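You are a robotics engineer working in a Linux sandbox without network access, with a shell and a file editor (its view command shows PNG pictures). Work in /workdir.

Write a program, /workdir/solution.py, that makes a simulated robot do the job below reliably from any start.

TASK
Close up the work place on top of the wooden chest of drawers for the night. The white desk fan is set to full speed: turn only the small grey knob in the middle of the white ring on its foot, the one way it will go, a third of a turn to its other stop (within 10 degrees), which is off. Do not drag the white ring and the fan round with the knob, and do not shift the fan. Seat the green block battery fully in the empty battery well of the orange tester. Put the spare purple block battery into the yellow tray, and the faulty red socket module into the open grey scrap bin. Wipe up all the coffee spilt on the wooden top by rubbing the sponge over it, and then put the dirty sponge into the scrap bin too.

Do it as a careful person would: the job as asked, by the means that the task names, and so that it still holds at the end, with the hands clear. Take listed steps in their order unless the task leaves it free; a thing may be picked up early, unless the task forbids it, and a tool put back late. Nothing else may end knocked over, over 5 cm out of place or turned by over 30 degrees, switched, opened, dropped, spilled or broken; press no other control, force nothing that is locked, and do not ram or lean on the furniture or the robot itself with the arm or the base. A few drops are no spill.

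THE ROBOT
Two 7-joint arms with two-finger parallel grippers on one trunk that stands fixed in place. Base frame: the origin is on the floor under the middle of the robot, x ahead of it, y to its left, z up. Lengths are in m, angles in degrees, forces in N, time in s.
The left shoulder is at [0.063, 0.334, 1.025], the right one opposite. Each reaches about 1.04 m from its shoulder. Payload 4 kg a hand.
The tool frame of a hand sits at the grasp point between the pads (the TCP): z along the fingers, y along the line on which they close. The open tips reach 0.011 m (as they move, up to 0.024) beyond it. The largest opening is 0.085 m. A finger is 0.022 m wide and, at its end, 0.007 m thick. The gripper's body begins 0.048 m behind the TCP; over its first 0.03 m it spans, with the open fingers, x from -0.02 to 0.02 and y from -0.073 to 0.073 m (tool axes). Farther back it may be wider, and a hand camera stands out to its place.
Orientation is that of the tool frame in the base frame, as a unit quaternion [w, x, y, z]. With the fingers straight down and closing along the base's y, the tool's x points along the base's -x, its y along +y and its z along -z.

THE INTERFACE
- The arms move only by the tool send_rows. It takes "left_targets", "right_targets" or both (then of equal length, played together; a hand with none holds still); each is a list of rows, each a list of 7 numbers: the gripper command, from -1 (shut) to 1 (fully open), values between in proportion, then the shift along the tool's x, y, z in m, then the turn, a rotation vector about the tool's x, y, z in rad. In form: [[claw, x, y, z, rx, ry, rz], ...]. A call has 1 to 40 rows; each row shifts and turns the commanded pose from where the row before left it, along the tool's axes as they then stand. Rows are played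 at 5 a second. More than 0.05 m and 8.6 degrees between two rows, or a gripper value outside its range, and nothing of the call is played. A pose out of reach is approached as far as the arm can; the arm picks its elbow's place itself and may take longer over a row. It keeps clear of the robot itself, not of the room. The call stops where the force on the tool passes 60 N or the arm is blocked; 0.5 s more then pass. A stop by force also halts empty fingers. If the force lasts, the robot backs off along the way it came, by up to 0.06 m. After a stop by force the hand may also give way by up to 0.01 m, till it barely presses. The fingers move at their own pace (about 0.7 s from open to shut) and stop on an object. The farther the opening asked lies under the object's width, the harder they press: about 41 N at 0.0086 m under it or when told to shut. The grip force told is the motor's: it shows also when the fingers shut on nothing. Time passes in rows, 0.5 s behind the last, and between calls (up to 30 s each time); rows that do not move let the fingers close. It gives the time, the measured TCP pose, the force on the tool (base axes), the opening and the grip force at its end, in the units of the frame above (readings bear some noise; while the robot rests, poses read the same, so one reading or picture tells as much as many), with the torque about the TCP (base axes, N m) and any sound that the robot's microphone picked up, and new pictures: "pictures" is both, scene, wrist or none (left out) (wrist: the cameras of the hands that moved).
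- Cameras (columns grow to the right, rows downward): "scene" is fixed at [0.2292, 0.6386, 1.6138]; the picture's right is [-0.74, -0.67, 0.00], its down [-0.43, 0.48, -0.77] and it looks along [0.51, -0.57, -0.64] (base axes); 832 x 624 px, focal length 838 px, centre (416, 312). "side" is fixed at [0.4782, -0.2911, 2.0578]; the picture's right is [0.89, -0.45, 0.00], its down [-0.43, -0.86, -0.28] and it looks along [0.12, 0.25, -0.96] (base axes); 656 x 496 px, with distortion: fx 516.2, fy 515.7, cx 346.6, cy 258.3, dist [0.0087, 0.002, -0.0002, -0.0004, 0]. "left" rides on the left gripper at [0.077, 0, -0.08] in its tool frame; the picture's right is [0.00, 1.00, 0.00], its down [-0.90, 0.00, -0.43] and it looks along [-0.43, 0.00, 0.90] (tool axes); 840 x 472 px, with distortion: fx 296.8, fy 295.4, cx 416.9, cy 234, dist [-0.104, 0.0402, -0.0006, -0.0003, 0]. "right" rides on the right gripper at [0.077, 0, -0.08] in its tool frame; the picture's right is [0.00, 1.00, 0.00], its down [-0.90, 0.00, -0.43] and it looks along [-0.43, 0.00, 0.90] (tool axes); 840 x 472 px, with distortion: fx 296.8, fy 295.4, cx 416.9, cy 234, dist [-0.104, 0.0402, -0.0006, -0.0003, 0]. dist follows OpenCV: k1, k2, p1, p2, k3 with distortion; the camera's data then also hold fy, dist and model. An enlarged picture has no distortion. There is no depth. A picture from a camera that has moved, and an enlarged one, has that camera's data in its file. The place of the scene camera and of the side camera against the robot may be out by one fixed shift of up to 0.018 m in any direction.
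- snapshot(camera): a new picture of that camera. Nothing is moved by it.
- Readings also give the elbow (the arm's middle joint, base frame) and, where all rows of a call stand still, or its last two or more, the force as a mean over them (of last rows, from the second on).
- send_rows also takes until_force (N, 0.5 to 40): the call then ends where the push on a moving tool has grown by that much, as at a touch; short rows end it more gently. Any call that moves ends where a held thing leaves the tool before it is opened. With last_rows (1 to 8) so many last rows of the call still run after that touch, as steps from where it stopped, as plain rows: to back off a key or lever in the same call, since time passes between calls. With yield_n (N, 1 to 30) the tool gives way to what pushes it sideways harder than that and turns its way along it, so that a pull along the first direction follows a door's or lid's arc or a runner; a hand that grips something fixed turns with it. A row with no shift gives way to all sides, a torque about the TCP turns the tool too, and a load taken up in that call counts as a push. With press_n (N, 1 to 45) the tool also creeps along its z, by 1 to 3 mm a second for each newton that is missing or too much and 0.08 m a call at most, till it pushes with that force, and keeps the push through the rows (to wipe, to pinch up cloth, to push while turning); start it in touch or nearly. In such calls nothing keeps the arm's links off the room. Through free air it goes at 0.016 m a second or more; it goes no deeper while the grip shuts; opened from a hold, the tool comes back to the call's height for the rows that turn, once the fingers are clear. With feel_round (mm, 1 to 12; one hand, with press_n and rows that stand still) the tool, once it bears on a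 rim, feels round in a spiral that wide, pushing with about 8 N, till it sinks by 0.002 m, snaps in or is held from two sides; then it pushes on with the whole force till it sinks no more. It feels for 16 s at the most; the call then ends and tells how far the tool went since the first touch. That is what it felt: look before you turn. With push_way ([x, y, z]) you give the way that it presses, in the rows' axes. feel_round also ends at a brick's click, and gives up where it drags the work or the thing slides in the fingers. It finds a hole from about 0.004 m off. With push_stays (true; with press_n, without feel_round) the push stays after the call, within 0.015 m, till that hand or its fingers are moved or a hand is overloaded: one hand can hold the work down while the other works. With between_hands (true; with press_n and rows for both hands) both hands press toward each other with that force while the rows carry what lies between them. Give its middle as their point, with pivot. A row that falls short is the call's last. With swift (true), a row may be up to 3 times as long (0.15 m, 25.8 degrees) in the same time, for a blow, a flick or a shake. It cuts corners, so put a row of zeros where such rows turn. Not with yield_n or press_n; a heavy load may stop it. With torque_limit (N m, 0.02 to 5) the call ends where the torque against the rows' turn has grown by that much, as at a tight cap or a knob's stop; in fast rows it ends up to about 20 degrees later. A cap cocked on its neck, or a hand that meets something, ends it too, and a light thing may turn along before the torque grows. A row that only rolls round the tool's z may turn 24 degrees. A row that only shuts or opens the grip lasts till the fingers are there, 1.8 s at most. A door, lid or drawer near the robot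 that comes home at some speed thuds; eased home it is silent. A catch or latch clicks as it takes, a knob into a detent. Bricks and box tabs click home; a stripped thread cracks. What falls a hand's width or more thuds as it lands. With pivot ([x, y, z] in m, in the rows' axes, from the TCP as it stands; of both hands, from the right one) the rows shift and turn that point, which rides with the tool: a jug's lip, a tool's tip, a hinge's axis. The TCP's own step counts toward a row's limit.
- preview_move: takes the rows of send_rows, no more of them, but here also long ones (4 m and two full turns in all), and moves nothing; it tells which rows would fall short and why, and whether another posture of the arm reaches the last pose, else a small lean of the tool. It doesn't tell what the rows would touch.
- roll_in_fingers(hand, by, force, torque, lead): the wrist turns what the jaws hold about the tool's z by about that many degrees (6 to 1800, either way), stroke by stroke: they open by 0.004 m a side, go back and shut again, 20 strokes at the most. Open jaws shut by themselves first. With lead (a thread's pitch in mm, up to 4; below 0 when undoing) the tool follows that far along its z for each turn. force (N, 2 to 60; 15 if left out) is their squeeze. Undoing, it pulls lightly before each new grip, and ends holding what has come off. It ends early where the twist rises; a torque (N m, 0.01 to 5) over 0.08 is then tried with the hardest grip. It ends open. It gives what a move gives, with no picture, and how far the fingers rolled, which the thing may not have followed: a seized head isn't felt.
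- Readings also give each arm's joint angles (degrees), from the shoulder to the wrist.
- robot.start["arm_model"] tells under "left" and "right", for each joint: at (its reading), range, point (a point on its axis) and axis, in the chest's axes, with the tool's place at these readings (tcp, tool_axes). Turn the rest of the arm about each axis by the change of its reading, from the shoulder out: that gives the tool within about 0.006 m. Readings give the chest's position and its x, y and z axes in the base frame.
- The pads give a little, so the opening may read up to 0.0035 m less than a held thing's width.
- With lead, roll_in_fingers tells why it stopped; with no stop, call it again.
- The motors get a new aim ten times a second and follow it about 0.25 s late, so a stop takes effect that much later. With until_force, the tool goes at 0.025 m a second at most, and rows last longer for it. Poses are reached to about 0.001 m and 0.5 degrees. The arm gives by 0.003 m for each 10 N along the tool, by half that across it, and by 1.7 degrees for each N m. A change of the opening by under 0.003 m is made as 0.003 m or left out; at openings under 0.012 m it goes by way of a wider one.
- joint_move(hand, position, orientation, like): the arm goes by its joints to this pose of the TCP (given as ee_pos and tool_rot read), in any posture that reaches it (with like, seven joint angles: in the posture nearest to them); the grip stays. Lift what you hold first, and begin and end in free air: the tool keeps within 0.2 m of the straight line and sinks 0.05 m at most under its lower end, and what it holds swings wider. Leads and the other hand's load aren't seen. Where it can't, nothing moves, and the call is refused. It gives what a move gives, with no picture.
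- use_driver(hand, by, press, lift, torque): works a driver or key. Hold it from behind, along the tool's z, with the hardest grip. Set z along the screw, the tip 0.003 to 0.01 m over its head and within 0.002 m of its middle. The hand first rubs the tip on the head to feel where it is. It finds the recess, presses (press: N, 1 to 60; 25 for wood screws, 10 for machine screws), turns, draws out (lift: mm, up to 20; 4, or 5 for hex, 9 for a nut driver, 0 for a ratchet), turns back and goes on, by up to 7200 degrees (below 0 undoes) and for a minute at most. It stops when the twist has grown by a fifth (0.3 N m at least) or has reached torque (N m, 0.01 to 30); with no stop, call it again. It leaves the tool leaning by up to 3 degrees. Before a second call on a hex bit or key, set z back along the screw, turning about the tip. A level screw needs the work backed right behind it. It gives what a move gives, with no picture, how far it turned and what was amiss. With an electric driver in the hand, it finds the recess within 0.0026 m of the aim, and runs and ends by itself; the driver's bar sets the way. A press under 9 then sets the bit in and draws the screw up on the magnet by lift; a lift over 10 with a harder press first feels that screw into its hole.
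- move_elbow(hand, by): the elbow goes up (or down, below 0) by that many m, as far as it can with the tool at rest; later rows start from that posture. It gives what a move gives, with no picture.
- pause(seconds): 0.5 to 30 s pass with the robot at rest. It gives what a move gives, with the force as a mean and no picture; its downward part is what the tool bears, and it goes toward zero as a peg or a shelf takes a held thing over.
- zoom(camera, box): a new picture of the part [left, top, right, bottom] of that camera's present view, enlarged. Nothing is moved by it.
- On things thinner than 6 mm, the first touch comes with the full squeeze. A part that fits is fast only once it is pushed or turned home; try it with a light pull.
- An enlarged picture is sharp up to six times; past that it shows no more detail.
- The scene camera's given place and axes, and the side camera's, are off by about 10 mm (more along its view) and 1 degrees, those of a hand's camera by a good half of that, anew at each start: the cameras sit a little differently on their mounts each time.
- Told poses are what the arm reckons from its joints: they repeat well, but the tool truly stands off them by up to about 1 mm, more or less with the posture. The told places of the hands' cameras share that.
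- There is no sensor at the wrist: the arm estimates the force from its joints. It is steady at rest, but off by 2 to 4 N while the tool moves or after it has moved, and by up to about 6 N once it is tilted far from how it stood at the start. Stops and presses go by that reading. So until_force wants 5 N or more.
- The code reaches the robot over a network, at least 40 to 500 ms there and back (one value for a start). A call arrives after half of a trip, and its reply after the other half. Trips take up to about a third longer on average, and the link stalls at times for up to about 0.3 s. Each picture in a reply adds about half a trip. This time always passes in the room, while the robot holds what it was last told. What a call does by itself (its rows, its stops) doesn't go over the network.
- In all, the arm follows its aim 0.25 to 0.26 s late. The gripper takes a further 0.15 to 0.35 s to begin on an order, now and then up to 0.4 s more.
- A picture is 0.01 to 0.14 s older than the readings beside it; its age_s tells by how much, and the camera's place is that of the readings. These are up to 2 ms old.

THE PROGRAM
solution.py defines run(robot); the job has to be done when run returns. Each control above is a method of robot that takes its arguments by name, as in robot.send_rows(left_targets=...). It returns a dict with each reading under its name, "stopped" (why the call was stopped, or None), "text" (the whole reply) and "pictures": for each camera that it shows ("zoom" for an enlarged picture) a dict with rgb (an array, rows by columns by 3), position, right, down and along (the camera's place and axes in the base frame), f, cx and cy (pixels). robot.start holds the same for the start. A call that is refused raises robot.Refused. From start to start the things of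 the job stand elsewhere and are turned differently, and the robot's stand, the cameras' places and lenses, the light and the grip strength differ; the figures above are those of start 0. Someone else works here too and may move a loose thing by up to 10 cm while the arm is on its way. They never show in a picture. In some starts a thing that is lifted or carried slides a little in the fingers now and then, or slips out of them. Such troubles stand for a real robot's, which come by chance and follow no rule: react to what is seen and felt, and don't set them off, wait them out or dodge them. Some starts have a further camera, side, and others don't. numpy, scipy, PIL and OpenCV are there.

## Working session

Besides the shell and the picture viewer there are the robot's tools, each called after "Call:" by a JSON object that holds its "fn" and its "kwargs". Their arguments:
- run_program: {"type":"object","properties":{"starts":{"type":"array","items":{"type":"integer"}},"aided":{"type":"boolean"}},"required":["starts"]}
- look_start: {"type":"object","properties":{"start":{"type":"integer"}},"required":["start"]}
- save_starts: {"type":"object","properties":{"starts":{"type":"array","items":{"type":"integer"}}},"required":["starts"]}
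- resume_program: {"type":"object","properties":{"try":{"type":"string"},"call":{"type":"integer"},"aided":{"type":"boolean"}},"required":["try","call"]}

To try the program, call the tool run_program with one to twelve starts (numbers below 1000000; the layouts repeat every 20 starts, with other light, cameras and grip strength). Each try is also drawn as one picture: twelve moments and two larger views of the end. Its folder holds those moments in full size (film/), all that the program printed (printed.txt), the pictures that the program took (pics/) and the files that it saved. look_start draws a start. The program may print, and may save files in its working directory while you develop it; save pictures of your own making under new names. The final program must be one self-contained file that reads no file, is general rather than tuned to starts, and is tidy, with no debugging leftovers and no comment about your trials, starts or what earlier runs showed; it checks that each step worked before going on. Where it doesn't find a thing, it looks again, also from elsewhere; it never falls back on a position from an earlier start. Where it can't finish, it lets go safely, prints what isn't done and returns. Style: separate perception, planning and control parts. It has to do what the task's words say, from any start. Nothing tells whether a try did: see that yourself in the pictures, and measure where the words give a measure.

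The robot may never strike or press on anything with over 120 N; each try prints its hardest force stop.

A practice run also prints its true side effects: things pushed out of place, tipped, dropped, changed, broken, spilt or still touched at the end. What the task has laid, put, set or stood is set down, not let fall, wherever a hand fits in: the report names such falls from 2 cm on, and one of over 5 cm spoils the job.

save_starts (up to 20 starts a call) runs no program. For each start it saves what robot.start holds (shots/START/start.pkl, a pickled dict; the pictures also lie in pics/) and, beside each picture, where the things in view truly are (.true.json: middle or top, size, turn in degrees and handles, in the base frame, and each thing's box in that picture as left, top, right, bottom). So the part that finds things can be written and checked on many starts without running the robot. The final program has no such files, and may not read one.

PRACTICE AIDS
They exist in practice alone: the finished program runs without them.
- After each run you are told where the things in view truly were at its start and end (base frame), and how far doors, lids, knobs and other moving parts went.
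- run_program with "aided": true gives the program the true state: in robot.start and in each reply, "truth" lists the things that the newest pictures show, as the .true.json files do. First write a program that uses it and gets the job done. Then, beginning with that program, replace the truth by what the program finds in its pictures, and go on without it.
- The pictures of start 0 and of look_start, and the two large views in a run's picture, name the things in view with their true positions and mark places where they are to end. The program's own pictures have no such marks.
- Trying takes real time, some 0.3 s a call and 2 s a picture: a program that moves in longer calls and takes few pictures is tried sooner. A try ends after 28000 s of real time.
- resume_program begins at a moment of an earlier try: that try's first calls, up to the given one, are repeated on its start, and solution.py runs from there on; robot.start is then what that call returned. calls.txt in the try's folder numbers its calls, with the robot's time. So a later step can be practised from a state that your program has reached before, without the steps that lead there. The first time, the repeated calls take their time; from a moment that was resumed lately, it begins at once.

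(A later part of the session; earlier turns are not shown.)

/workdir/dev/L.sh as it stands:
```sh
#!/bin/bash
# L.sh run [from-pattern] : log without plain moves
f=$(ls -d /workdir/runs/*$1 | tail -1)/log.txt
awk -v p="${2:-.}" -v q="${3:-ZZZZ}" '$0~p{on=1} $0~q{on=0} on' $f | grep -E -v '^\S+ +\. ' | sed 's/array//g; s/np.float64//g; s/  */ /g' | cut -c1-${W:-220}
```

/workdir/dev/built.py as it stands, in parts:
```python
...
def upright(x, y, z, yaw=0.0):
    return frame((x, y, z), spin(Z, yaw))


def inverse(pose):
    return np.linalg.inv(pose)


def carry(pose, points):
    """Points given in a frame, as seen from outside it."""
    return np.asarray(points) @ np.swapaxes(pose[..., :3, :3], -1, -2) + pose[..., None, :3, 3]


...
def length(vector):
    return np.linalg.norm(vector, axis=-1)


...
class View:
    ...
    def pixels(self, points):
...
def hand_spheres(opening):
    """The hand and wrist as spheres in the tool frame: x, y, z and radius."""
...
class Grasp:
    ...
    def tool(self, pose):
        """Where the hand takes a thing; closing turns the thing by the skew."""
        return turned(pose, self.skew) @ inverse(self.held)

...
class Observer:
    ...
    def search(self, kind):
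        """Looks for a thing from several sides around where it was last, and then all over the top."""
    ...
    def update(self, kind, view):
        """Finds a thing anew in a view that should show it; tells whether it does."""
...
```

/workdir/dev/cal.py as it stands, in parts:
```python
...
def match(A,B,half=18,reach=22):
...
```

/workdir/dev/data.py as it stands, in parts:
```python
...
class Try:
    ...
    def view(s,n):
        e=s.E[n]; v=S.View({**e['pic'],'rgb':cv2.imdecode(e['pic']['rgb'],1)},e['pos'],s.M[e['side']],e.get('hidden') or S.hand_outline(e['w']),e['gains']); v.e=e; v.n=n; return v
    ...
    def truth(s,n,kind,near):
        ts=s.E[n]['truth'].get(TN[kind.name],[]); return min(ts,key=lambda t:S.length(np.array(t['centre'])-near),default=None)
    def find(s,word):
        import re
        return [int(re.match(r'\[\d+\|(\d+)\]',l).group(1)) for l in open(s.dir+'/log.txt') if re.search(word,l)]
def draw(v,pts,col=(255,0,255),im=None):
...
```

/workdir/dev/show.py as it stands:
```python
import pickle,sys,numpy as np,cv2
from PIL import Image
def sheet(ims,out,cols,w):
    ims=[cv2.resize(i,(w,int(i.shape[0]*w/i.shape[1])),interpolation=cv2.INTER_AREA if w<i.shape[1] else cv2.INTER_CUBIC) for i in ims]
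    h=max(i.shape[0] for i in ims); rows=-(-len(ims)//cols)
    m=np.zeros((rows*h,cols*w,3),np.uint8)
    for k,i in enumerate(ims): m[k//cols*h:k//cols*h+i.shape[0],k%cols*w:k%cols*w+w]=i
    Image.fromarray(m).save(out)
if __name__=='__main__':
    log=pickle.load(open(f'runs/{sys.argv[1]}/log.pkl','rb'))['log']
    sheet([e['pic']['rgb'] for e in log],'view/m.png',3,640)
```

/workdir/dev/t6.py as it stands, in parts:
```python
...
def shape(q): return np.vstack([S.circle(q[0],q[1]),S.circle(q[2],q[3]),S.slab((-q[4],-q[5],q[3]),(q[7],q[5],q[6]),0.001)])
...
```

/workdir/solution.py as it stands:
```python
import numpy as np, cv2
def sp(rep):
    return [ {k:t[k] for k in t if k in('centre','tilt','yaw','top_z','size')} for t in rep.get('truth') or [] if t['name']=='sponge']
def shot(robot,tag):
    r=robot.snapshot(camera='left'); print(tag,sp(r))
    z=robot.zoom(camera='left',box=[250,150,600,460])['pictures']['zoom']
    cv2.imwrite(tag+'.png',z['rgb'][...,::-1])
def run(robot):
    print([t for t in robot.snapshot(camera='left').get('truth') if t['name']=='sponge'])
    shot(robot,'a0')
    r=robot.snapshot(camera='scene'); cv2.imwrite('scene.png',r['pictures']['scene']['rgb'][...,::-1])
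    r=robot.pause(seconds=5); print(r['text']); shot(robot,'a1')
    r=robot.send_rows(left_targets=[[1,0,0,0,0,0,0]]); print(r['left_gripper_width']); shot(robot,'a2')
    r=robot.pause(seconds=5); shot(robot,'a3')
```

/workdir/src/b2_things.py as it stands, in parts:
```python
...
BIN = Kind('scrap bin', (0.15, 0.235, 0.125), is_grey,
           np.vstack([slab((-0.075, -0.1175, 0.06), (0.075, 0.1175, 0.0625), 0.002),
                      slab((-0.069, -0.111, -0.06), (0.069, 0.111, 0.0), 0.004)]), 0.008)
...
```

View /workdir/view/m.png

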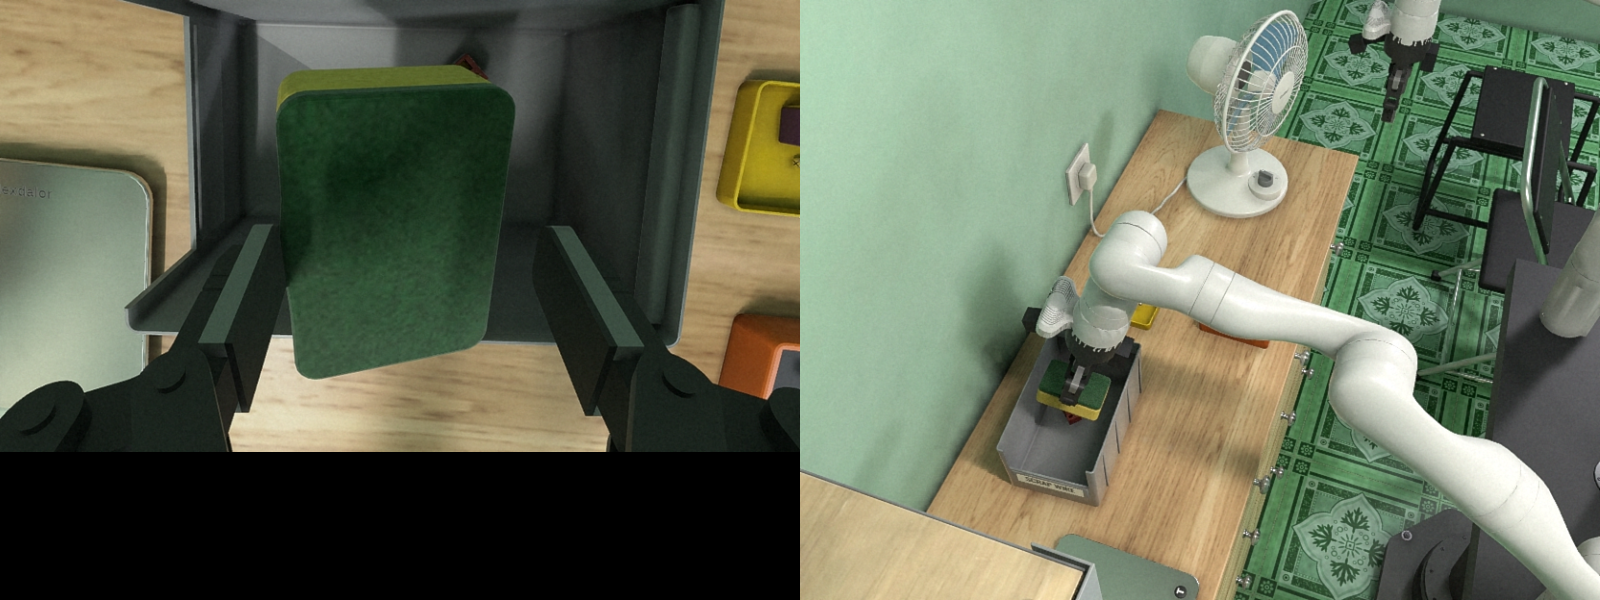

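```bash
cd /workdir; for d in runs/013_* runs/014_*; do echo "== $d"; sed -n '/put the sponge/,$p' $d/log.txt | grep -B1 -A3 -E "\] release" | grep -v "^--" | sed -E 's/array//g; s/\[ *-?[0-9]+( +-?[0-9]+){6}\]//' | awk 'NR%5==1||NR%5==2||NR%5==3||NR%5==0' | cut -c1-150 | grep -E "release|after" ;  sed -n '/put the sponge/,$p' $d/log.txt | grep -E "\] plan" | cut -c1-70; done
```

```text
== runs/013_start141
[451|309] release True (([ 0.2, -0.9,  3. ]), ([ 0.2, -0.2, -0.1])) fall 0 {'centre': [0.598, 0.187, 0.856], 'top_z': 0.872}
[455|312] after {'centre': [0.598, 0.185, 0.856], 'top_z': 0.872}
[493|331] release True (([ 0.6, -0.2,  0.5]), ([ 0. , -0.1, -0.2])) fall 2 {'centre': [0.907, 0.085, 0.897], 'top_z': 0.948}
[497|334] after {'centre': [0.848, 0.083, 0.876], 'top_z': 0.909}
[442|303] plan on OntoTable left w60 p24 sk0 L24 c34 f0 at [0.597 0.18
[455|312] plan sponge IntoBin left w60 p60 sk0 L35 c15 f2 at [0.895 0.
== runs/013_start143
[338|181] release True (([-0.3, -0.5,  3.5]), ([-0.1, -0.1,  0. ])) fall 0 {'centre': [0.632, 0.233, 0.856], 'top_z': 0.872}
[342|184] after {'centre': [0.632, 0.233, 0.856], 'top_z': 0.872}
[378|199] release True (([0.3, 0.6, 0.9]), ([-0.2, -0.3, -0.2])) fall 32 {'centre': [0.927, 0.119, 0.909], 'top_z': 0.949}
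[383|202] after {'centre': [0.901, 0.125, 0.869], 'top_z': 0.895}
[326|176] plan on OntoTable left w60 p0 sk0 L0 c62 f0 at [0.633 0.232 
[342|184] plan sponge IntoBin left w60 p60 sk0 L34 c69 f32 at [0.888 0
== runs/013_start146
[703|433] release True (([ 0. , -0.8,  2.7]), ([ 0.2, -0.1, -0.1])) fall 0 {'centre': [0.649, 0.164, 0.856], 'top_z': 0.872}
[707|436] after {'centre': [0.648, 0.163, 0.856], 'top_z': 0.872}
[740|453] release True (([ 1.1,  0.8, -0.9]), ([0.1, 0.3, 0. ])) fall 43 {'centre': [0.968, 0.19, 0.917], 'top_z': 0.962}
[745|456] after {'centre': [0.943, 0.239, 0.876], 'top_z': 0.909}
[694|428] plan on OntoTable left w60 p12 sk0 L12 c138 f0 at [0.646 0.1
[707|436] plan sponge IntoBin left w60 p75 sk0 L41 c91 f43 at [0.931 0
== runs/013_start147
[393|220] release True (([ 0.3, -0.4,  3.1]), ([ 0.1, -0.3, -0.2])) fall 0 {'centre': [0.668, 0.263, 0.856], 'top_z': 0.872}
[397|223] after {'centre': [0.668, 0.264, 0.856], 'top_z': 0.872}
[444|245] release True (([-0.4,  0.9,  5.3]), ([ 0.2, -0.3,  0.4])) fall 3 {'centre': [0.93, 0.174, 0.899], 'top_z': 0.948}
[450|248] after {'centre': [0.878, 0.185, 0.882], 'top_z': 0.92}
[377|214] plan on OntoTable left w60 p12 sk0 L12 c40 f0 at [0.669 0.26
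[397|223] plan sponge IntoBin left w60 p60 sk0 L33 c21 f3 at [0.919 0.
== runs/013_start152
[382|252] release True (([0.8, 0.1, 2.6]), ([ 0.2, -0.3, -0. ])) fall 0 {'centre': [0.6, 0.149, 0.856], 'top_z': 0.872}
[385|255] after {'centre': [0.599, 0.149, 0.856], 'top_z': 0.872}
[370|245] plan on OntoTable left w60 p0 sk0 L0 c46 f0 at [0.598 0.148 
[385|255] plan sponge IntoBin left w60 p75 sk0 L33 c28 f2 at [0.906 0.
== runs/013_start154
[338|217] release True (([-0.6, -0.6,  2.7]), ([0.1, 0.1, 0.2])) fall 0 {'centre': [0.649, 0.094, 0.856], 'top_z': 0.872}
[342|220] after {'centre': [0.648, 0.093, 0.856], 'top_z': 0.872}
[386|246] release True (([-1.9,  0.6,  2.8]), ([ 0.2, -0.1,  0.2])) fall 2 {'centre': [0.964, 0.314, 0.893], 'top_z': 0.94}
[390|249] after {'centre': [0.942, 0.314, 0.86], 'top_z': 0.876}
[330|211] plan on OntoTable left w60 p12 sk0 L12 c49 f0 at [0.646 0.09
[342|220] plan sponge IntoBin left w60 p88 sk0 L36 c31 f2 at [0.943 0.
[356|230] plan sponge IntoBin left w60 p88 sk0 L36 c31 f2 at [0.943 0.
== runs/014_start160
[299|170] release True (([-0.3,  0.2,  0.6]), ([ 0. , -0.1, -0.3])) fall 21 {'centre': [0.877, 0.192, 0.875], 'top_z': 0.907}
[303|173] after {'centre': [0.858, 0.215, 0.86], 'top_z': 0.876}
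[279|164] plan on IntoBin left w60 p0 sk0 L25 c22 f21 at [0.866 0.19  
== runs/014_start164
[339|203] release True (([0.9, 3.4, 5.8]), ([ 0.1, -0. , -0.3])) fall 17 {'centre': [0.885, 0.146, 0.878], 'top_z': 0.903}
[344|206] after {'centre': [0.871, 0.151, 1.005], 'top_z': 1.038}
[320|197] plan on IntoBin left w60 p24 sk0 L31 c12 f17 at [0.874 0.152
== runs/014_start165
[318|189] release True (([-1. ,  1.2,  1.8]), ([-0.3, -0.2,  0.3])) fall 9 {'centre': [0.839, 0.245, 0.867], 'top_z': 0.896}
[322|192] after {'centre': [0.799, 0.209, 0.876], 'top_z': 0.909}
[294|177] plan on IntoBin left w60 p24 sk0 L21 c5 f11 at [0.837 0.245 
== runs/014_start166
[362|222] release True (([0.8, 1. , 3.6]), ([ 0.1, -0. , -0.2])) fall 0 {'centre': [0.65, 0.305, 0.856], 'top_z': 0.872}
[367|225] after {'centre': [0.649, 0.305, 0.856], 'top_z': 0.872}
[408|255] release True (([-1.7, -1.1,  3. ]), ([-0.2,  0.3,  0.1])) fall 30 {'centre': [0.947, 0.163, 0.893], 'top_z': 0.933}
[412|258] after {'centre': [0.942, 0.165, 0.89], 'top_z': 0.937}
[353|217] plan on OntoTable left w60 p12 sk0 L12 c63 f0 at [0.645 0.30
[367|225] plan sponge IntoBin left w60 p0 sk0 L47 c45 f30 at [0.968 0.
[376|235] plan sponge IntoBin left w60 p0 sk0 L47 c45 f30 at [0.968 0.
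== runs/014_start168
[443|229] release True (([ 0.4, -1.6,  7.8]), ([ 0.1, -0.2,  0.3])) fall 12 {'centre': [0.894, 0.157, 0.875], 'top_z': 0.9}
[450|232] after {'centre': [0.895, 0.156, 0.879], 'top_z': 0.896}
[428|223] plan on IntoBin left w60 p24 sk0 L31 c6 f12 at [0.881 0.159 
== runs/014_start169
[305|175] release True (([ 0. , -1.1,  6.4]), ([-0.5,  0.3,  0.1])) fall 15 {'centre': [0.818, 0.271, 0.872], 'top_z': 0.899}
[310|178] after {'centre': [0.819, 0.279, 0.995], 'top_z': 1.024}
[287|169] plan on IntoBin left w60 p0 sk0 L18 c8 f15 at [0.812 0.272 0
== runs/014_start170
[273|158] release True (([1.3, 0.4, 3.2]), ([ 0. , -0.2,  0.1])) fall 0 {'centre': [0.649, 0.279, 0.856], 'top_z': 0.872}
[276|161] after {'centre': [0.649, 0.28, 0.856], 'top_z': 0.872}
[317|187] release True (([1.7, 2.2, 5.9]), ([ 0.4,  0.1, -0.1])) fall 28 {'centre': [0.924, 0.198, 0.885], 'top_z': 0.927}
[322|190] after {'centre': [0.939, 0.185, 0.872], 'top_z': 0.9}
[265|153] plan on OntoTable left w60 p12 sk0 L12 c57 f0 at [0.651 0.28
[276|161] plan sponge IntoBin left w60 p0 sk0 L42 c40 f28 at [0.938 0.
[291|171] plan sponge IntoBin left w60 p0 sk0 L42 c40 f28 at [0.938 0.
== runs/014_start171
[347|181] release True (([-1.8, -2.4, 10. ]), ([-0.2,  0.3,  0.1])) fall 24 {'centre': [0.885, 0.139, 0.887], 'top_z': 0.917}
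[352|184] after {'centre': [0.885, 0.131, 0.876], 'top_z': 0.909}
[328|174] plan on IntoBin left w60 p0 sk0 L28 c27 f24 at [0.877 0.144 
== runs/014_start173
[346|176] release True (([-0.9,  2. , 11.9]), ([ 0.1,  0.4, -0.2])) fall 22 {'centre': [0.872, 0.233, 0.887], 'top_z': 0.916}
[351|179] after {'centre': [0.874, 0.239, 0.878], 'top_z': 0.911}
[327|169] plan on IntoBin left w60 p0 sk0 L27 c22 f22 at [0.866 0.231 
== runs/014_start175
[351|180] release True (([-1.2,  1.2, 10.7]), ([-0.1,  0.4,  0.1])) fall 13 {'centre': [0.849, 0.185, 0.877], 'top_z': 0.898}
[356|183] after {'centre': [0.844, 0.186, 0.871], 'top_z': 0.898}
[333|173] plan on IntoBin left w60 p24 sk0 L23 c7 f13 at [0.84  0.183 
== runs/014_start176
[361|215] release True (([-1.9, -1.5,  3.2]), ([ 0.2, -0.2, -0.1])) fall 23 {'centre': [0.89, 0.226, 0.881], 'top_z': 0.908}
[366|218] after {'centre': [0.89, 0.235, 0.879], 'top_z': 0.895}
[345|209] plan on IntoBin left w60 p0 sk0 L27 c25 f23 at [0.884 0.228 
== runs/014_start179
[297|173] release True (([-2.8,  1.1, 10.7]), ([0.5, 0.1, 0.3])) fall 27 {'centre': [0.917, 0.201, 0.888], 'top_z': 0.925}
[302|176] after {'centre': [0.922, 0.2, 0.86], 'top_z': 0.876}
[274|162] plan on IntoBin left w60 p0 sk0 L30 c34 f27 at [0.904 0.203 
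```

```bash
cd /workdir; cat > dev/x_snag.py <<'E'
import numpy as np, cv2, pickle
from scipy.spatial.transform import Rotation as R
LOGS=[]
def sp(rep):
    return [ {k:t[k] for k in t if k in('centre','top_z')} for t in rep.get('truth') or [] if t['name']=='sponge']
ST={}
def mv(robot,d,w=0.071,n=2,**k):
    q=ST['left_tool_rot']; M=R.from_quat([*q[1:],q[0]]).as_matrix(); t=M.T@np.array(d)/n
    r=robot.send_rows(left_targets=[[w/0.04265-1,*t,0,0,0]]*n,**k); ST.update(r); return r
def shot(robot,tag):
    r=robot.snapshot(camera='left'); print(tag,ST['clock'],ST['left_ee_pos'],ST['left_wrist_force'],sp(r))
    cv2.imwrite(tag+'.png',r['pictures']['left']['rgb'][...,::-1])
def run(robot):
    ST.update(robot.start)
    shot(robot,'a0')
    mv(robot,(0,0,-0.006)); shot(robot,'a1')
    mv(robot,(0,0,0.021)); shot(robot,'a2')
    mv(robot,(0,0,0.015)); shot(robot,'a3')
    for k in range(4):
        ST.update(robot.pause(seconds=2)); shot(robot,f'b{k}')
E
cp dev/x_snag.py solution.py
```

```text
(no output)
```

Call:
{"fn": "resume_program", "kwargs": {"try": "014_start169", "call": 176, "aided": true}}

```text
start 169: the program ran to its end; ended at 325 s after 15 calls; force stops 0; side effects: none; picture: runs/016_start169/film.png
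truly, at the start (base frame, m): desk fan speed dial middle [0.697, -0.363, 0.887], turned to 120.0 degrees (shut 0.0, open 120.0); block battery middle [0.639, -0.133, 0.848], turned 117.0 degrees; battery well top [0.681, -0.065, 0.86], turned 180.0 degrees; block battery middle [0.762, -0.178, 0.848], turned 24.0 degrees; parts tray middle [0.84, -0.02, 0.848], turned -90.0 degrees; socket module middle [0.575, 0.092, 0.849], turned -80.0 degrees; scrap bin middle [0.828, 0.271, 0.902], turned -176.0 degrees; sponge middle [0.604, 0.285, 0.856]
truly, at the end (base frame, m): desk fan speed dial middle [0.697, -0.363, 0.887], turned to 0.0 degrees (shut 0.0, open 120.0); block battery middle [0.679, -0.065, 0.868], turned -179.0 degrees; battery well top [0.679, -0.066, 0.86], turned 180.0 degrees; block battery middle [0.86, -0.016, 0.85], turned 98.0 degrees; parts tray middle [0.84, -0.02, 0.848], turned -90.0 degrees; socket module middle [0.858, 0.241, 0.853], turned -41.0 degrees; scrap bin middle [0.828, 0.271, 0.902], turned -176.0 degrees; sponge middle [0.823, 0.294, 0.868]; silver terminal screw middle [0.842, 0.247, 0.862], turned to 0.0 degrees (shut 0.0, open 720.0); brass terminal screw middle [0.867, 0.226, 0.862], turned to 0.0 degrees (shut 0.0, open 720.0); desk fan vanes middle [0.724, -0.371, 1.105], turned to 444771.7 degrees (shut 0.0, open 180.0); top left drawer unit drawer middle [0.698, 0.344, 0.675], slid to 0.0 (shut 0.0, open 0.353); kitchen scale middle [0.67, 0.52, 0.849], turned -90.0 degrees; kitchen scale tare button middle [0.584, 0.465, 0.859], slid to -0.0 (shut 0.0, open 0.002); desk fan middle [0.765, -0.382, 1.039], turned -105.0 degrees; tester switch middle [0.623, -0.024, 0.881], slid to 0.0 (shut 0.0, open 0.016)
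truly, parts that move: desk fan speed dial turns from 0 (shut) to 120 (open) degrees: 120 at the start, -0 to 120 on the way, 0 at the end; desk fan vanes turns from 0 (shut) to 180 (open) degrees: 104691 at the start, 104691 to 444772 on the way, 444772 at the end; kitchen scale tare button slides from 0 (shut) to 2 (open) mm: -0 at the start, -0 to -0 on the way, -0 at the end; tester switch slides from 0 (shut) to 16 (open) mm: 0 at the start, 0 to 0 on the way, 0 at the end; top left drawer unit drawer slides from 0 (shut) to 353 (open) mm: 0 at the start, 0 to 0 on the way, 0 at the end; top right drawer unit drawer slides from 0 (shut) to 353 (open) mm: 0 at the start, 0 to 0 on the way, 0 at the end; brass terminal screw turns from 0 (shut) to 720 (open) degrees: -0 at the start, -0 to -0 on the way, 0 at the end; silver terminal screw turns from 0 (shut) to 720 (open) degrees: 0 at the start, 0 to 0 on the way, 0 at the end
a0 307.1 [0.8118, 0.2704, 0.8956] [3.5, 1.4, 1.1] [{'centre': [0.817, 0.273, 0.871], 'top_z': 0.899}]
a1 308.4 [0.8125, 0.2708, 0.8938] [4.3, 0.9, 12.5] [{'centre': [0.818, 0.273, 0.871], 'top_z': 0.898}]
a2 310.5 [0.8126, 0.2712, 0.9046] [1.2, 1.4, 0.2] [{'centre': [0.818, 0.275, 0.875], 'top_z': 0.902}]
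a3 312.6 [0.8114, 0.2705, 0.9169] [1.7, 1.9, -1.7] [{'centre': [0.818, 0.277, 0.884], 'top_z': 0.914}]
b0 315.5 [0.8116, 0.2705, 0.9176] [1.4, 1.5, -2.3] [{'centre': [0.818, 0.277, 0.884], 'top_z': 0.914}]
b1 318.4 [0.8116, 0.2705, 0.9176] [1.3, 1.5, -2.2] [{'centre': [0.818, 0.277, 0.884], 'top_z': 0.914}]
b2 321.3 [0.8116, 0.2705, 0.9177] [1.3, 1.4, -2.1] [{'centre': [0.823, 0.294, 0.868], 'top_z': 0.892}]
b3 324.2 [0.8116, 0.2705, 0.9177] [1.4, 1.4, -2.2] [{'centre': [0.823, 0.294, 0.868], 'top_z': 0.892}]
```

```bash
cd /workdir/dev; grep -n "^BIN\b\|^BIN_\|^BIN " -A3 ../src/b2_things.py | head -30; cat > t29.py <<'E'
from data import *
import re
for run in sorted(glob.glob('/workdir/runs/013_*')+glob.glob('/workdir/runs/014_*')):
    T=Try(run[-12:]); L=open(T.dir+'/log.txt').read().replace('\n ',' ').split('\n'); goal=None
    for i,l in enumerate(L):
        m=re.search(r'\] plan .*(IntoBin|OntoTable|IntoTray|IntoWell|ForWiping)',l)
        if m: goal=m.group(1)
        if '] release' in l and goal=='IntoBin':
            prev=[x for x in L[:i] if ' . send' in x][-1]
            arr=re.findall(r'\[([^\]\|]+)\]',prev); pos=np.array(arr[0].split(),float); F=np.array(eval('['+arr[2]+']')); w=float(prev.split(']')[-1].split()[0])
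            n=int(re.match(r'\[\d+\|(\d+)\]',l).group(1)); ks=[k for k in T.E if k>n]
            if not ks: continue
            v=T.view(ks[0]); tool=v.tool.copy()
            if S.length(tool[:2,3]-pos[:2])>0.04: continue
            tool[:3,3]=pos
            t=T.truth(ks[0],S.BIN,pos); 
            b=S.upright(*t['centre'],t['yaw']) if 'yaw' in t else v.e['poses']['scrap bin']
            best=None
            hs=S.hand_spheres(w)
            for sx in(-1,1):
              for dx in (0.067,0.072):
                pts=S.carry(S.inverse(tool)@b,np.array([(sx*dx,y,S.BIN.size[2]/2) for y in np.arange(-0.11,0.11,0.002)]))
                d=(S.length(pts[:,None]-hs[:,:3])-hs[:,3]); k=np.unravel_index(d.argmin(),d.shape)
                mid=pts[np.abs(pts[:,1]).argmin()]
                if best is None or d.min()<best[0]: best=(d.min(),pts[k[0]],hs[k[1]],mid)
            dz=re.search(r'array\(\[([^\]]+)\]',l).group(1)
            print(run[-3:],f'w{w*1000:.0f}','dz',dz.replace(' ',''),'F',F,f'room {best[0]*1000:.1f}',(best[1]*1000).round(),'sph',(best[2]*1000).round(),'mid',(best[3]*1000).round())
E
python3 t29.py
```

```text
75:BIN = Kind('scrap bin', (0.15, 0.235, 0.125), is_grey,
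76-           np.vstack([slab((-0.075, -0.1175, 0.06), (0.075, 0.1175, 0.0625), 0.002),
77-                      slab((-0.069, -0.111, -0.06), (0.069, 0.111, 0.0), 0.004)]), 0.008)
78-LOOSE = (SPONGE, MODULE, PURPLE, GREEN)
160 w22 dz 1.1,0.6,-0.4 F [-0.1 -2.8  2.6] room 11.0 [ -37.   35. -126.] sph [   0.    0. -125.   40.] mid [ -69.    1. -148.]
160 w40 dz -0.3,0.2,0.6 F [0.1 0.  2.9] room 5.4 [ 35.   1. -93.] sph [  26.    0. -108.   12.] mid [ 35.  -1. -93.]
164 w22 dz -0.3,1.8,-0.4 F [ 0.3 -0.4  1.7] room 9.4 [ -52.  -25. -127.] sph [ -49.  -12. -116.    8.] mid [ -75.   -2. -146.]
164 w39 dz 0.9,3.4,5.8 F [ 0.2 -0.5  9.7] room 4.3 [ 32. -25. -99.] sph [  20.  -19. -108.   12.] mid [ 33.   1. -87.]
165 w22 dz 2.,-0.6,-0.5 F [-0.2  1.3 -0.3] room 12.6 [ -51.  -25. -132.] sph [ -49.  -12. -116.    8.] mid [ -76.   -0. -147.]
165 w40 dz -1.,1.2,1.8 F [-0.1 -0.2  2.3] room -0.3 [-21.  13. -88.] sph [  0.  12. -88.  21.] mid [-21.   1. -88.]
166 w22 dz -0.6,-0.1,10.2 F [-0.2  1.2 11.5] room 5.4 [-26. -37. -81.] sph [  0. -36. -88.  21.] mid [-26.   1. -77.]
166 w39 dz -1.7,-1.1,3. F [-0.7  1.6  5.8] room 1.3 [-21. -37. -80.] sph [  0. -36. -88.  21.] mid [-22.   1. -80.]
168 w22 dz -0.8,1.1,0.9 F [-0.8 -1.5 -0.6] room 12.4 [ -55.  -28. -127.] sph [ -49.  -12. -116.    8.] mid [ -84.    0. -150.]
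168 w39 dz 0.4,-1.6,7.8 F [-1.1  0.7  5.7] room 11.7 [-20.  71. -60.] sph [ -7.  56. -59.   8.] mid [ -92.    0. -122.]
169 w22 dz -1.,-0.2,1.1 F [1.4 3.3 1.6] room 8.7 [ -53.   23. -128.] sph [ -49.   12. -116.    8.] mid [ -75.    0. -140.]
169 w39 dz 0.,-1.1,6.4 F [2.8 2.2 8.9] room 6.6 [-27. -36. -82.] sph [  0. -36. -88.  21.] mid [-28.  -0. -82.]
170 w22 dz -1.7,0.1,9.4 F [ 0.  -1.3  3.6] room 4.6 [-25. -36. -81.] sph [  0. -36. -88.  21.] mid [-25.  -0. -79.]
170 w38 dz 1.7,2.2,5.9 F [-1.   0.6  6. ] room 7.9 [-27.  37. -78.] sph [  0.  36. -88.  21.] mid [-29.   1. -79.]
171 w39 dz -1.8,-2.4,10. F [-0.6  0.4  3.9] room 1.5 [-21. -37. -81.] sph [  0. -36. -88.  21.] mid [-24.   0. -78.]
173 w22 dz -0.3,-0.8,10.6 F [-1.1  0.4  9.2] room 8.2 [-28. -37. -80.] sph [  0. -36. -88.  21.] mid [-29.   1. -82.]
173 w40 dz -0.9,2.,11.9 F [ 0.9 -0.9  5.2] room 7.0 [-27.  38. -81.] sph [  0.  36. -88.  21.] mid [-29.  -0. -79.]
175 w22 dz 3.1,-0.3,0.9 F [-0.9 -1.8 -0.4] room 2.2 [ -55.   20. -116.] sph [ -49.   12. -116.    8.] mid [ -77.   -1. -115.]
175 w39 dz -1.2,1.2,10.7 F [0.  0.5 1.8] room 3.2 [-24.  39. -83.] sph [  0.  36. -88.  21.] mid [-27.  -1. -80.]
176 w22 dz -0.4,-1.6,-2.2 F [0.1 0.1 2.1] room -1.1 [-19. -37. -93.] sph [  0. -36. -88.  21.] mid [-20.  -1. -91.]
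176 w39 dz -1.9,-1.5,3.2 F [-0.5  1.2  7. ] room -1.2 [-19. -13. -84.] sph [  0. -12. -88.  21.] mid [-19.   1. -83.]
179 w22 dz -1.6,1.1,9.6 F [-0.1 -2.7  9.7] room 4.5 [-25.  37. -82.] sph [  0.  36. -88.  21.] mid [-26.  -1. -80.]
179 w38 dz -2.8,1.1,10.7 F [-2.5 -2.8  9.8] room 6.6 [-27. -38. -83.] sph [  0. -36. -88.  21.] mid [-28.  -0. -79.]
```

```bash
cd /workdir; python3 - <<'E'
s=open('dev/x_snag.py').read(); s=s[:s.index('def run')]
s+='''def run(robot):
    ST.update(robot.start)
    mv(robot,(0,0,0),0.050,1); shot(robot,'a0')
    mv(robot,(0,0,0),0.071,1); shot(robot,'a1')
    mv(robot,(0,0,0.03)); shot(robot,'a2')
'''
open('solution.py','w').write(s)
E
```

```text
(no output)
```

Call:
{"fn": "resume_program", "kwargs": {"try": "014_start169", "call": 176, "aided": true}}

```text
start 169: the program ran to its end; ended at 312 s after 6 calls; force stops 0; side effects: sponge is still touched; picture: runs/017_start169/film.png
truly, at the start (base frame, m): desk fan speed dial middle [0.697, -0.363, 0.887], turned to 120.0 degrees (shut 0.0, open 120.0); block battery middle [0.639, -0.133, 0.848], turned 117.0 degrees; battery well top [0.681, -0.065, 0.86], turned 180.0 degrees; block battery middle [0.762, -0.178, 0.848], turned 24.0 degrees; parts tray middle [0.84, -0.02, 0.848], turned -90.0 degrees; socket module middle [0.575, 0.092, 0.849], turned -80.0 degrees; scrap bin middle [0.828, 0.271, 0.902], turned -176.0 degrees; sponge middle [0.604, 0.285, 0.856]
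truly, at the end (base frame, m): desk fan speed dial middle [0.697, -0.363, 0.887], turned to 0.0 degrees (shut 0.0, open 120.0); block battery middle [0.679, -0.065, 0.868], turned -179.0 degrees; battery well top [0.679, -0.066, 0.86], turned 180.0 degrees; block battery middle [0.86, -0.016, 0.85], turned 98.0 degrees; parts tray middle [0.84, -0.02, 0.848], turned -90.0 degrees; socket module middle [0.86, 0.238, 0.853], turned -36.0 degrees; scrap bin middle [0.828, 0.271, 0.902], turned -176.0 degrees; sponge middle [0.817, 0.282, 0.88]; brass terminal screw middle [0.87, 0.225, 0.862], turned to -0.0 degrees (shut 0.0, open 720.0); desk fan vanes middle [0.724, -0.371, 1.105], turned to 444771.7 degrees (shut 0.0, open 180.0); top left drawer unit drawer middle [0.698, 0.344, 0.675], slid to 0.0 (shut 0.0, open 0.353); kitchen scale middle [0.67, 0.52, 0.849], turned -90.0 degrees; kitchen scale tare button middle [0.584, 0.465, 0.859], slid to -0.0 (shut 0.0, open 0.002); desk fan middle [0.765, -0.382, 1.039], turned -105.0 degrees; tester switch middle [0.623, -0.024, 0.881], slid to 0.0 (shut 0.0, open 0.016); continuity tester middle [0.649, -0.041, 0.861], turned 180.0 degrees
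truly, parts that move: desk fan speed dial turns from 0 (shut) to 120 (open) degrees: 120 at the start, 0 to 120 on the way, 0 at the end; brass terminal screw turns from 0 (shut) to 720 (open) degrees: 0 at the start, 0 to 0 on the way, -0 at the end; desk fan vanes turns from 0 (shut) to 180 (open) degrees: 444772 at the start, 444772 to 444772 on the way, 444772 at the end; top left drawer unit drawer slides from 0 (shut) to 353 (open) mm: 0 at the start, 0 to 0 on the way, 0 at the end; kitchen scale tare button slides from 0 (shut) to 2 (open) mm: -0 at the start, -0 to -0 on the way, -0 at the end; tester switch slides from 0 (shut) to 16 (open) mm: 0 at the start, 0 to 0 on the way, 0 at the end
a0 308.5 [0.812, 0.2703, 0.8959] [2.2, 0.7, 2.9] [{'centre': [0.818, 0.27, 0.869], 'top_z': 0.897}]
a1 310.2 [0.8116, 0.2704, 0.8952] [2.4, 1.1, 3.4] [{'centre': [0.816, 0.273, 0.871], 'top_z': 0.898}]
a2 311.6 [0.8112, 0.2713, 0.9182] [5.2, 1.4, 0.6] [{'centre': [0.817, 0.282, 0.88], 'top_z': 0.916}]
```

```bash
cd /workdir; python3 - <<'E'
s=open('dev/x_snag.py').read(); s=s[:s.index('def run')]
s+='''def run(robot):
    ST.update(robot.start)
    mv(robot,(0,0,0.006),0.0853,1); shot(robot,'a0')
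    mv(robot,(0,0,0.025),0.0853); shot(robot,'a1')
    for k in range(8):
        mv(robot,(0,0,-0.012),0.0853,1); mv(robot,(0,0,0.012),0.0853,1); shot(robot,f'b{k}')
'''
open('solution.py','w').write(s)
E
```

```text
(no output)
```

Call:
{"fn": "resume_program", "kwargs": {"try": "014_start169", "call": 176, "aided": true}}

```text
start 169: the program ran to its end; ended at 330 s after 28 calls; force stops 0; side effects: none; picture: runs/018_start169/film.png
truly, at the start (base frame, m): desk fan speed dial middle [0.697, -0.363, 0.887], turned to 120.0 degrees (shut 0.0, open 120.0); block battery middle [0.639, -0.133, 0.848], turned 117.0 degrees; battery well top [0.681, -0.065, 0.86], turned 180.0 degrees; block battery middle [0.762, -0.178, 0.848], turned 24.0 degrees; parts tray middle [0.84, -0.02, 0.848], turned -90.0 degrees; socket module middle [0.575, 0.092, 0.849], turned -80.0 degrees; scrap bin middle [0.828, 0.271, 0.902], turned -176.0 degrees; sponge middle [0.604, 0.285, 0.856]
truly, at the end (base frame, m): desk fan speed dial middle [0.697, -0.363, 0.887], turned to 0.0 degrees (shut 0.0, open 120.0); block battery middle [0.679, -0.065, 0.868], turned -179.0 degrees; battery well top [0.679, -0.066, 0.86], turned 180.0 degrees; block battery middle [0.86, -0.016, 0.85], turned 98.0 degrees; parts tray middle [0.84, -0.02, 0.848], turned -90.0 degrees; socket module middle [0.858, 0.24, 0.853], turned -41.0 degrees; scrap bin middle [0.828, 0.271, 0.902], turned -176.0 degrees; sponge middle [0.823, 0.297, 0.867]; silver terminal screw middle [0.843, 0.247, 0.862], turned to 0.0 degrees (shut 0.0, open 720.0); brass terminal screw middle [0.868, 0.226, 0.862], turned to 0.0 degrees (shut 0.0, open 720.0); desk fan vanes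 middle [0.724, -0.371, 1.105], turned to 444771.7 degrees (shut 0.0, open 180.0); top left drawer unit drawer middle [0.698, 0.344, 0.675], slid to 0.0 (shut 0.0, open 0.353); kitchen scale middle [0.67, 0.52, 0.849], turned -90.0 degrees; kitchen scale tare button middle [0.584, 0.465, 0.859], slid to -0.0 (shut 0.0, open 0.002); desk fan middle [0.765, -0.382, 1.039], turned -105.0 degrees; tester switch middle [0.623, -0.024, 0.881], slid to 0.0 (shut 0.0, open 0.016)
truly, parts that move: desk fan speed dial turns from 0 (shut) to 120 (open) degrees: 120 at the start, 0 to 120 on the way, 0 at the end; brass terminal screw turns from 0 (shut) to 720 (open) degrees: 0 at the start, 0 to 0 on the way, 0 at the end; desk fan vanes turns from 0 (shut) to 180 (open) degrees: 444772 at the start, 444772 to 444772 on the way, 444772 at the end; top left drawer unit drawer slides from 0 (shut) to 353 (open) mm: 0 at the start, 0 to 0 on the way, 0 at the end; kitchen scale tare button slides from 0 (shut) to 2 (open) mm: -0 at the start, -0 to -0 on the way, -0 at the end; tester switch slides from 0 (shut) to 16 (open) mm: 0 at the start, 0 to 0 on the way, 0 at the end; silver terminal screw turns from 0 (shut) to 720 (open) degrees: 0 at the start, 0 to 0 on the way, 0 at the end
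a0 308.4 [0.812, 0.2705, 0.8954] [2.1, 0.9, 3.5] [{'centre': [0.815, 0.281, 0.872], 'top_z': 0.899}]
a1 309.9 [0.8121, 0.2707, 0.9195] [0.3, 1.2, 0.9] [{'centre': [0.816, 0.284, 0.891], 'top_z': 0.92}]
b0 312.0 [0.8115, 0.2716, 0.9186] [2.1, 1.1, 0.2] [{'centre': [0.816, 0.284, 0.891], 'top_z': 0.919}]
b1 315.5 [0.812, 0.2711, 0.9192] [1.9, 1.9, -0.5] [{'centre': [0.816, 0.284, 0.891], 'top_z': 0.92}]
b2 317.5 [0.8117, 0.2711, 0.9198] [0.7, 2.5, -0.2] [{'centre': [0.816, 0.284, 0.891], 'top_z': 0.92}]
b3 321.0 [0.8122, 0.2708, 0.9195] [2.5, 1.8, 0.8] [{'centre': [0.817, 0.284, 0.89], 'top_z': 0.92}]
b4 323.0 [0.8117, 0.2712, 0.9188] [1.0, 0.9, 0.6] [{'centre': [0.823, 0.297, 0.867], 'top_z': 0.89}]
b5 325.3 [0.8118, 0.271, 0.9185] [2.9, 2.3, 0.4] [{'centre': [0.823, 0.297, 0.867], 'top_z': 0.89}]
b6 327.3 [0.8118, 0.271, 0.92] [3.1, 2.1, -0.1] [{'centre': [0.823, 0.297, 0.867], 'top_z': 0.89}]
b7 329.2 [0.8117, 0.271, 0.9192] [2.5, 0.7, -0.2] [{'centre': [0.823, 0.297, 0.867], 'top_z': 0.89}]
```

```bash
cd /workdir; sed -n 1,235p src/b2_things.py
```

```text
# ---- Silhouettes and models ----

BEARINGS = direction(np.arange(48) * 7.5)[:, :2]


def slab(low, high, rounding=0.0):
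    """Outline points of a box whose upright edges are rounded."""
    inset = np.array([rounding, rounding, 0.0])
    corners = box_corners(low + inset, high - inset)
    outward = heading(np.sign(corners - corners.mean(axis=0)))
    return (corners[:, None] + rounding * direction(outward[:, None] + (-45, -15, 15, 45))).reshape(-1, 3)


def line(start, end):
    """An edge of a model, as three short pieces of eight points each."""
    return np.linspace(start, end, 28)[2:-2].reshape(3, 8, 3)


def rectangle(low, high, height):
    corners = box_corners((*low, height), (*high, height))[[0, 2, 6, 4]]
    return np.vstack([line(a, b) for a, b in zip(corners, np.roll(corners, -1, axis=0))])


def ring(radius, height):
    return circle(radius, height, 128).reshape(16, 8, 3)


@dataclass(frozen=True, eq=False)
class Kind:
    """What a thing looks like. Its frame lies in the middle of its bounding box."""
    name: str
    size: tuple
    colour: object
    outline: np.ndarray
    tolerance: float = 0.003


def apart_from(view, mask):
    """For each pixel, about how far it lies from a mask, measured on the top."""
    solid = cv2.morphologyEx(mask.astype(np.uint8), cv2.MORPH_OPEN, np.ones((3, 3)))
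    return cv2.distanceTransform(1 - solid, cv2.DIST_L2, 3) * (view.eye[2] - TABLE_GUESS) / view.focal[0]


def with_label(colour):
    """A battery's colour together with its white print and its dark faces."""
    def mask(view):
        apart = apart_from(view, colour(view))
        shaded = (view.val < 0.22) | (view.val < 0.45) & ~hue_in(view, 12, 60)
        return colour(view) | (apart < 0.013) & (view.sat < 0.22) | (apart < 0.024) & shaded
    return mask


def with_panel(view):
    """The tester's orange together with its black panel."""
    return is_orange(view) | is_black(view) & (apart_from(view, is_orange(view) & (view.val > 0.55)) < 0.06)


BATTERY_SIZE = (0.048, 0.026, 0.017)
BATTERY_BODY = slab((-0.0215, -0.013, -0.0085), (0.024, 0.013, 0.0085), 0.0015)
BATTERY_EDGES = np.vstack([rectangle((-0.021, -0.0127), (0.0237, 0.0127), 0.0083),
                           line((-0.0103, -0.012, 0.0085), (-0.0103, 0.012, 0.0085))])
GREEN = Kind('green battery', BATTERY_SIZE, with_label(is_blue_green), BATTERY_BODY)
PURPLE = Kind('purple battery', BATTERY_SIZE, with_label(is_purple), BATTERY_BODY)
MODULE = Kind('red module', (0.045, 0.022, 0.019), is_red,
              slab((-0.0225, -0.011, -0.0095), (0.0225, 0.011, 0.007), 0.003))
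SPONGE = Kind('sponge', (0.09, 0.06, 0.032), is_green,
              slab((-0.0463, -0.0315, 0.009), (0.0463, 0.0315, 0.016), 0.008), 0.004)
OVERTURNED_SPONGE = replace(SPONGE, colour=is_foam, outline=slab((-0.046, -0.031, -0.016), (0.046, 0.031, 0.016), 0.008))
TRAY = Kind('tray', (0.12, 0.09, 0.016), is_yellow,
            slab((-0.06, -0.045, -0.008), (0.06, 0.045, 0.008), 0.008), 0.004)
TESTER = Kind('tester', (0.13, 0.096, 0.035), with_panel,
              slab((-0.065, -0.048, -0.0175), (0.065, 0.048, 0.0175), 0.005), 0.004)
BIN = Kind('scrap bin', (0.15, 0.235, 0.125), is_grey,
           np.vstack([slab((-0.075, -0.1175, 0.06), (0.075, 0.1175, 0.0625), 0.002),
                      slab((-0.069, -0.111, -0.06), (0.069, 0.111, 0.0), 0.004)]), 0.008)
LOOSE = (SPONGE, MODULE, PURPLE, GREEN)
TRAY_FLOOR, BIN_FLOOR, WELL_FLOOR = 0.003, 0.003, 0.02
WELL = frame((-0.031, 0.025, 0.011))
WELL_RIM = rectangle((-0.0567, 0.0103), (-0.0053, 0.0397), 0.0175)
PANEL_RIM = rectangle((-0.0586, -0.0424), (0.0604, 0.0066), 0.0178)
KNOB_RADIUS, KNOB_HEIGHT, FIN_HEIGHT = 0.0157, 0.036, 0.0235
FOOT_RADIUS, KNOB_TO_FOOT = 0.1, 0.055
KNOB_EDGES = np.vstack([ring(0.0163, 0.0), ring(KNOB_RADIUS, 0.011),
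                        rectangle((-0.0155, -0.0045), (0.0155, 0.0045), FIN_HEIGHT)])


@dataclass
class Silhouette:
    """How far a blob reaches along each bearing, where it may go on, and where it plainly does."""
    view: View
    reach: np.ndarray
    cut: np.ndarray
    overlong: np.ndarray

    def misfit(self, points):
        gap = (self.view.flat(points) @ BEARINGS.T).max(axis=0) - self.reach
        distance = length(points.mean(axis=0) - self.view.eye)
        depth = (points.mean(axis=0) - self.view.eye) @ self.view.camera[:3, 2]
        return np.where(self.cut, 0.3 * np.minimum(gap, 0), gap) * depth * depth / distance


def silhouette(view, mask, points, margin, known):
    """The blob of a colour mask where a thing is expected; known tells where the mask counts."""
    expected = view.region(points)
    shown = (known & (view.open > 0)).astype(np.uint8)
    usable = shown & view.region(points, margin)
    blob = cv2.morphologyEx(usable & mask, cv2.MORPH_OPEN, np.ones((2, 2), np.uint8), anchor=(0, 0))
    blob = np.roll(blob, (1, 1), (0, 1))
    count, labels, stats, _ = cv2.connectedComponentsWithStats(blob)
    inside = np.bincount(labels[expected], minlength=count)
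    keep = (inside > 0.4 * stats[:, cv2.CC_STAT_AREA]) & (inside > 0.02 * inside[1:].sum())
    keep[0] = False
    if inside[keep].sum() < max(25, 0.1 * expected.sum(), 0.2 * shown[expected].sum()):
        return None
    contours, _ = cv2.findContours(keep[labels].astype(np.uint8), cv2.RETR_EXTERNAL, cv2.CHAIN_APPROX_NONE)
    rim = np.vstack(contours)[:, 0]
    along = view.unbend(rim) @ BEARINGS.T
    pixel = 1 / view.focal[0]
    reach = along.max(axis=0)
    cut, hidden = (along[cv2.erode(area, np.ones((5, 5)))[rim[:, 1], rim[:, 0]] == 0].max(axis=0, initial=-np.inf)
                   > reach - 0.7 * pixel for area in (usable, shown))
    return Silhouette(view, reach + 0.35 * pixel, cut, cut & ~hidden)


def fit(outline, shapes, place):
    """The pose place(x) that fits an outline to its silhouettes best, and the misfit left."""
    def misfit(x):
        points = carry(place(x), outline)
        return np.concatenate([shape.misfit(points) for shape in shapes])

    found = least_squares(misfit, np.zeros(3), x_scale=0.01, loss='soft_l1', f_scale=0.0008, max_nfev=25)
    whole, overlong = sum((~shape.cut).sum() for shape in shapes), sum(shape.overlong.sum() for shape in shapes)
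    left = np.minimum(np.abs(found.fun), 0.012).sum() + 0.006 * overlong
    return place(found.x), left / (whole + overlong) if whole >= 16 else np.inf


def sliding(pose):
    """Poses that a thing can take by sliding and turning on a level top."""
    return lambda x: frame(pose[:3, 3] + (x[0], x[1], 0), spin(Z, 1500 * x[2]) @ pose[:3, :3])


def snap(views, pieces, place, span):
    """The pose place(x), with x within a span, that lays a model's edges on colour steps.

    Also gives how well they fit, from 0 to 1.
    """
    trials = np.array(list(itertools.product(np.linspace(-1, 1, 21), repeat=3)))
    centre, span, quality = np.zeros(3), np.array(span), 0.0
    for _ in range(2):
        points = carry(place(centre), pieces)
        middle = points.mean(axis=1)
        moves = np.array([carry(place(centre + step), pieces.mean(axis=1)) - middle for step in np.diag(span)])
        score, count = np.zeros(len(trials)), 0
        for view in views:
            normal = np.cross(points[:, -1] - points[:, 0], middle - view.eye)
            normal /= length(normal)[:, None]
            slopes = np.einsum('kpi,pi->pk', moves, normal)
            offsets = np.linspace(-1, 1, 81) * max(np.abs(slopes).sum(axis=1).max(), 0.003)
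            across = points[:, :, None] + offsets[:, None] * normal[:, None, None]
            shown = view.shows(across).all(axis=1)
            profile = np.log(view.sample(view.colour, across) + 25).mean(axis=1)
            steps = length(gaussian_filter1d(profile, 1.5, axis=1, order=1)) * minimum_filter1d(shown, 7)
            steps /= steps.max(axis=1, keepdims=True) + 0.008
            for step, slope in zip(steps[shown[:, 40]], slopes[shown[:, 40]]):
                score += np.sqrt(np.interp(trials @ slope, offsets, step))
                count += 1
        if count < len(pieces) / 3:
            return place(centre), 0.0
        centre, span = centre + trials[score.argmax()] * span, span / 5
        quality = (score.max() / count) ** 2
    return place(centre), quality


@dataclass
class Table:
    height: float
    low: np.ndarray
    high: np.ndarray

    def grid(self, above, step):
        return level_grid(self.height + above, step, list(zip(self.low - 0.01, self.high + 0.01)))

    def holds(self, points, margin=0.0):
        return ((points[..., :2] > self.low + margin) & (points[..., :2] < self.high - margin)).all(axis=-1)

    def sections(self):
        """Points that are spread over the whole top, the middle ones first."""
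        spots = [self.low + (self.high - self.low) * (x, y) for y in (0.5, 0.3, 0.7, 0.12, 0.88) for x in (0.22, 0.7)]
        return [np.append(spot, self.height) for spot in spots]

    def around(self, point, half, above=0.0):
        """A coarse grid on the top around a point."""
        centre = np.clip(point[:2], self.low + half / 2, self.high - half / 2)
        grid = level_grid(self.height + above, half / 2, np.column_stack([centre - half, centre + 1.01 * half]))
        return grid[self.holds(grid)]

    def near(self, points, distance):
        """A grid on the top within a distance of some points."""
        grid = self.grid(0.0, 0.015)
        grid = grid[self.holds(grid)]
        return grid[length(grid[:, None] - points[::4]).min(axis=1) < distance]

    def seen_in(self, view):
        """The pixels that have the table's top behind them."""
        top = box_corners((*self.low, 0), (*self.high, 0))[[0, 2, 6, 4]] + self.height * Z
        rim = np.concatenate([np.linspace(a, b, 60) for a, b in zip(top, np.roll(top, -1, axis=0))])
        flat = view.flat(rim)
        ahead = np.column_stack([flat / np.maximum(1, length(flat) / 3)[:, None], np.ones(len(rim))])
        mask = np.zeros(view.open.shape, np.uint8)
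        return cv2.fillPoly(mask, [view.pixels(carry(view.camera, ahead)).astype(np.int32)], 1) > 0


def votes(views, masks, grid):
    """For each grid point, the share of the views on it in which it has a colour."""
    seen = [view.shows(grid) for view in views]
    hits = sum(shown * view.sample(mask.astype(np.float32), grid) for view, mask, shown in zip(views, masks, seen))
    return (hits / np.maximum(sum(seen), 1)).astype(np.float32)


def peaks(score, grid, least, apart, count=3):
    score, found = score.copy(), []
    while len(found) < count and score.max() > least:
        found.append(grid[np.unravel_index(score.argmax(), score.shape)])
        score[length(grid - found[-1]) < apart] = 0
    return found


def find_table(views, height):
    grid = level_grid(height, 0.003)
    wood = votes(views, [is_wood(view) | is_coffee(view) for view in views], grid) > 0.78
    wood = cv2.morphologyEx(wood.astype(np.uint8), cv2.MORPH_OPEN, disc(2))
    _, labels, stats, _ = cv2.connectedComponentsWithStats(wood)
    if len(stats) < 2:
```

```bash
cd /workdir/dev; python3 - <<'E'
from data import *
T=Try('014_start170'); print(list(T.E)[20:50])
ims=[]
for n in [n for n in T.E if 60<=n<=78][:6]:
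    v=T.view(n); p=v.pixels(np.array([[0.606,0.029,0.853]]))[0].astype(int); x,y=np.clip(p,(80,60),(v.rgb.shape[1]-80,v.rgb.shape[0]-60))
    ims.append(cv2.resize(v.rgb[y-60:y+60,x-80:x+80],None,fx=3,fy=3,interpolation=cv2.INTER_CUBIC))
sheet(ims,'/workdir/view/m.png',3,480)
E
W=200 ./L.sh 170 'SLIP green' 'put the purple'
```

```text
[74, 76, 78, 80, 82, 84, 90, 97, 102, 104, 106, 111, 119, 122, 124, 126, 151, 153, 155, 164, 166, 168, 171, 173, 175, 177, 184, 191]
[127|65] SLIP green battery {'centre': [0.606, 0.029, 0.853], 'yaw': 106.0, 'tilt': 90, 'foot_top_z': [0.84, 0.866]}
[132|68] search green battery 1 ('err', ([-2.8, 1.1, 0.2]), 6.6, 'tilt', 90)
[134|70] search green battery 2 ('err', ([-2. , 0.7, 0.2]), 5.1, 'tilt', 90)
[134|70] plan green battery NONE
[134|70] TROUBLE no way was found to take the green battery
[137|72] search green battery 1 ('err', ([-2.5, 1.1, 0.2]), 6.6, 'tilt', 90)
[139|74] search green battery 2 ('err', ([-2. , 0.8, 0.2]), 6.3, 'tilt', 90)
[139|74] plan green battery NONE
[139|74] TROUBLE no way was found to take the green battery
[141|76] search green battery 1 ('err', ([-2.6, 1.2, 0.2]), 6.9, 'tilt', 90)
[144|78] search green battery 2 ('err', ([-2. , 0.7, 0.2]), 6.3, 'tilt', 90)
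[144|78] plan green battery NONE
[144|78] TROUBLE no way was found to take the green battery
```

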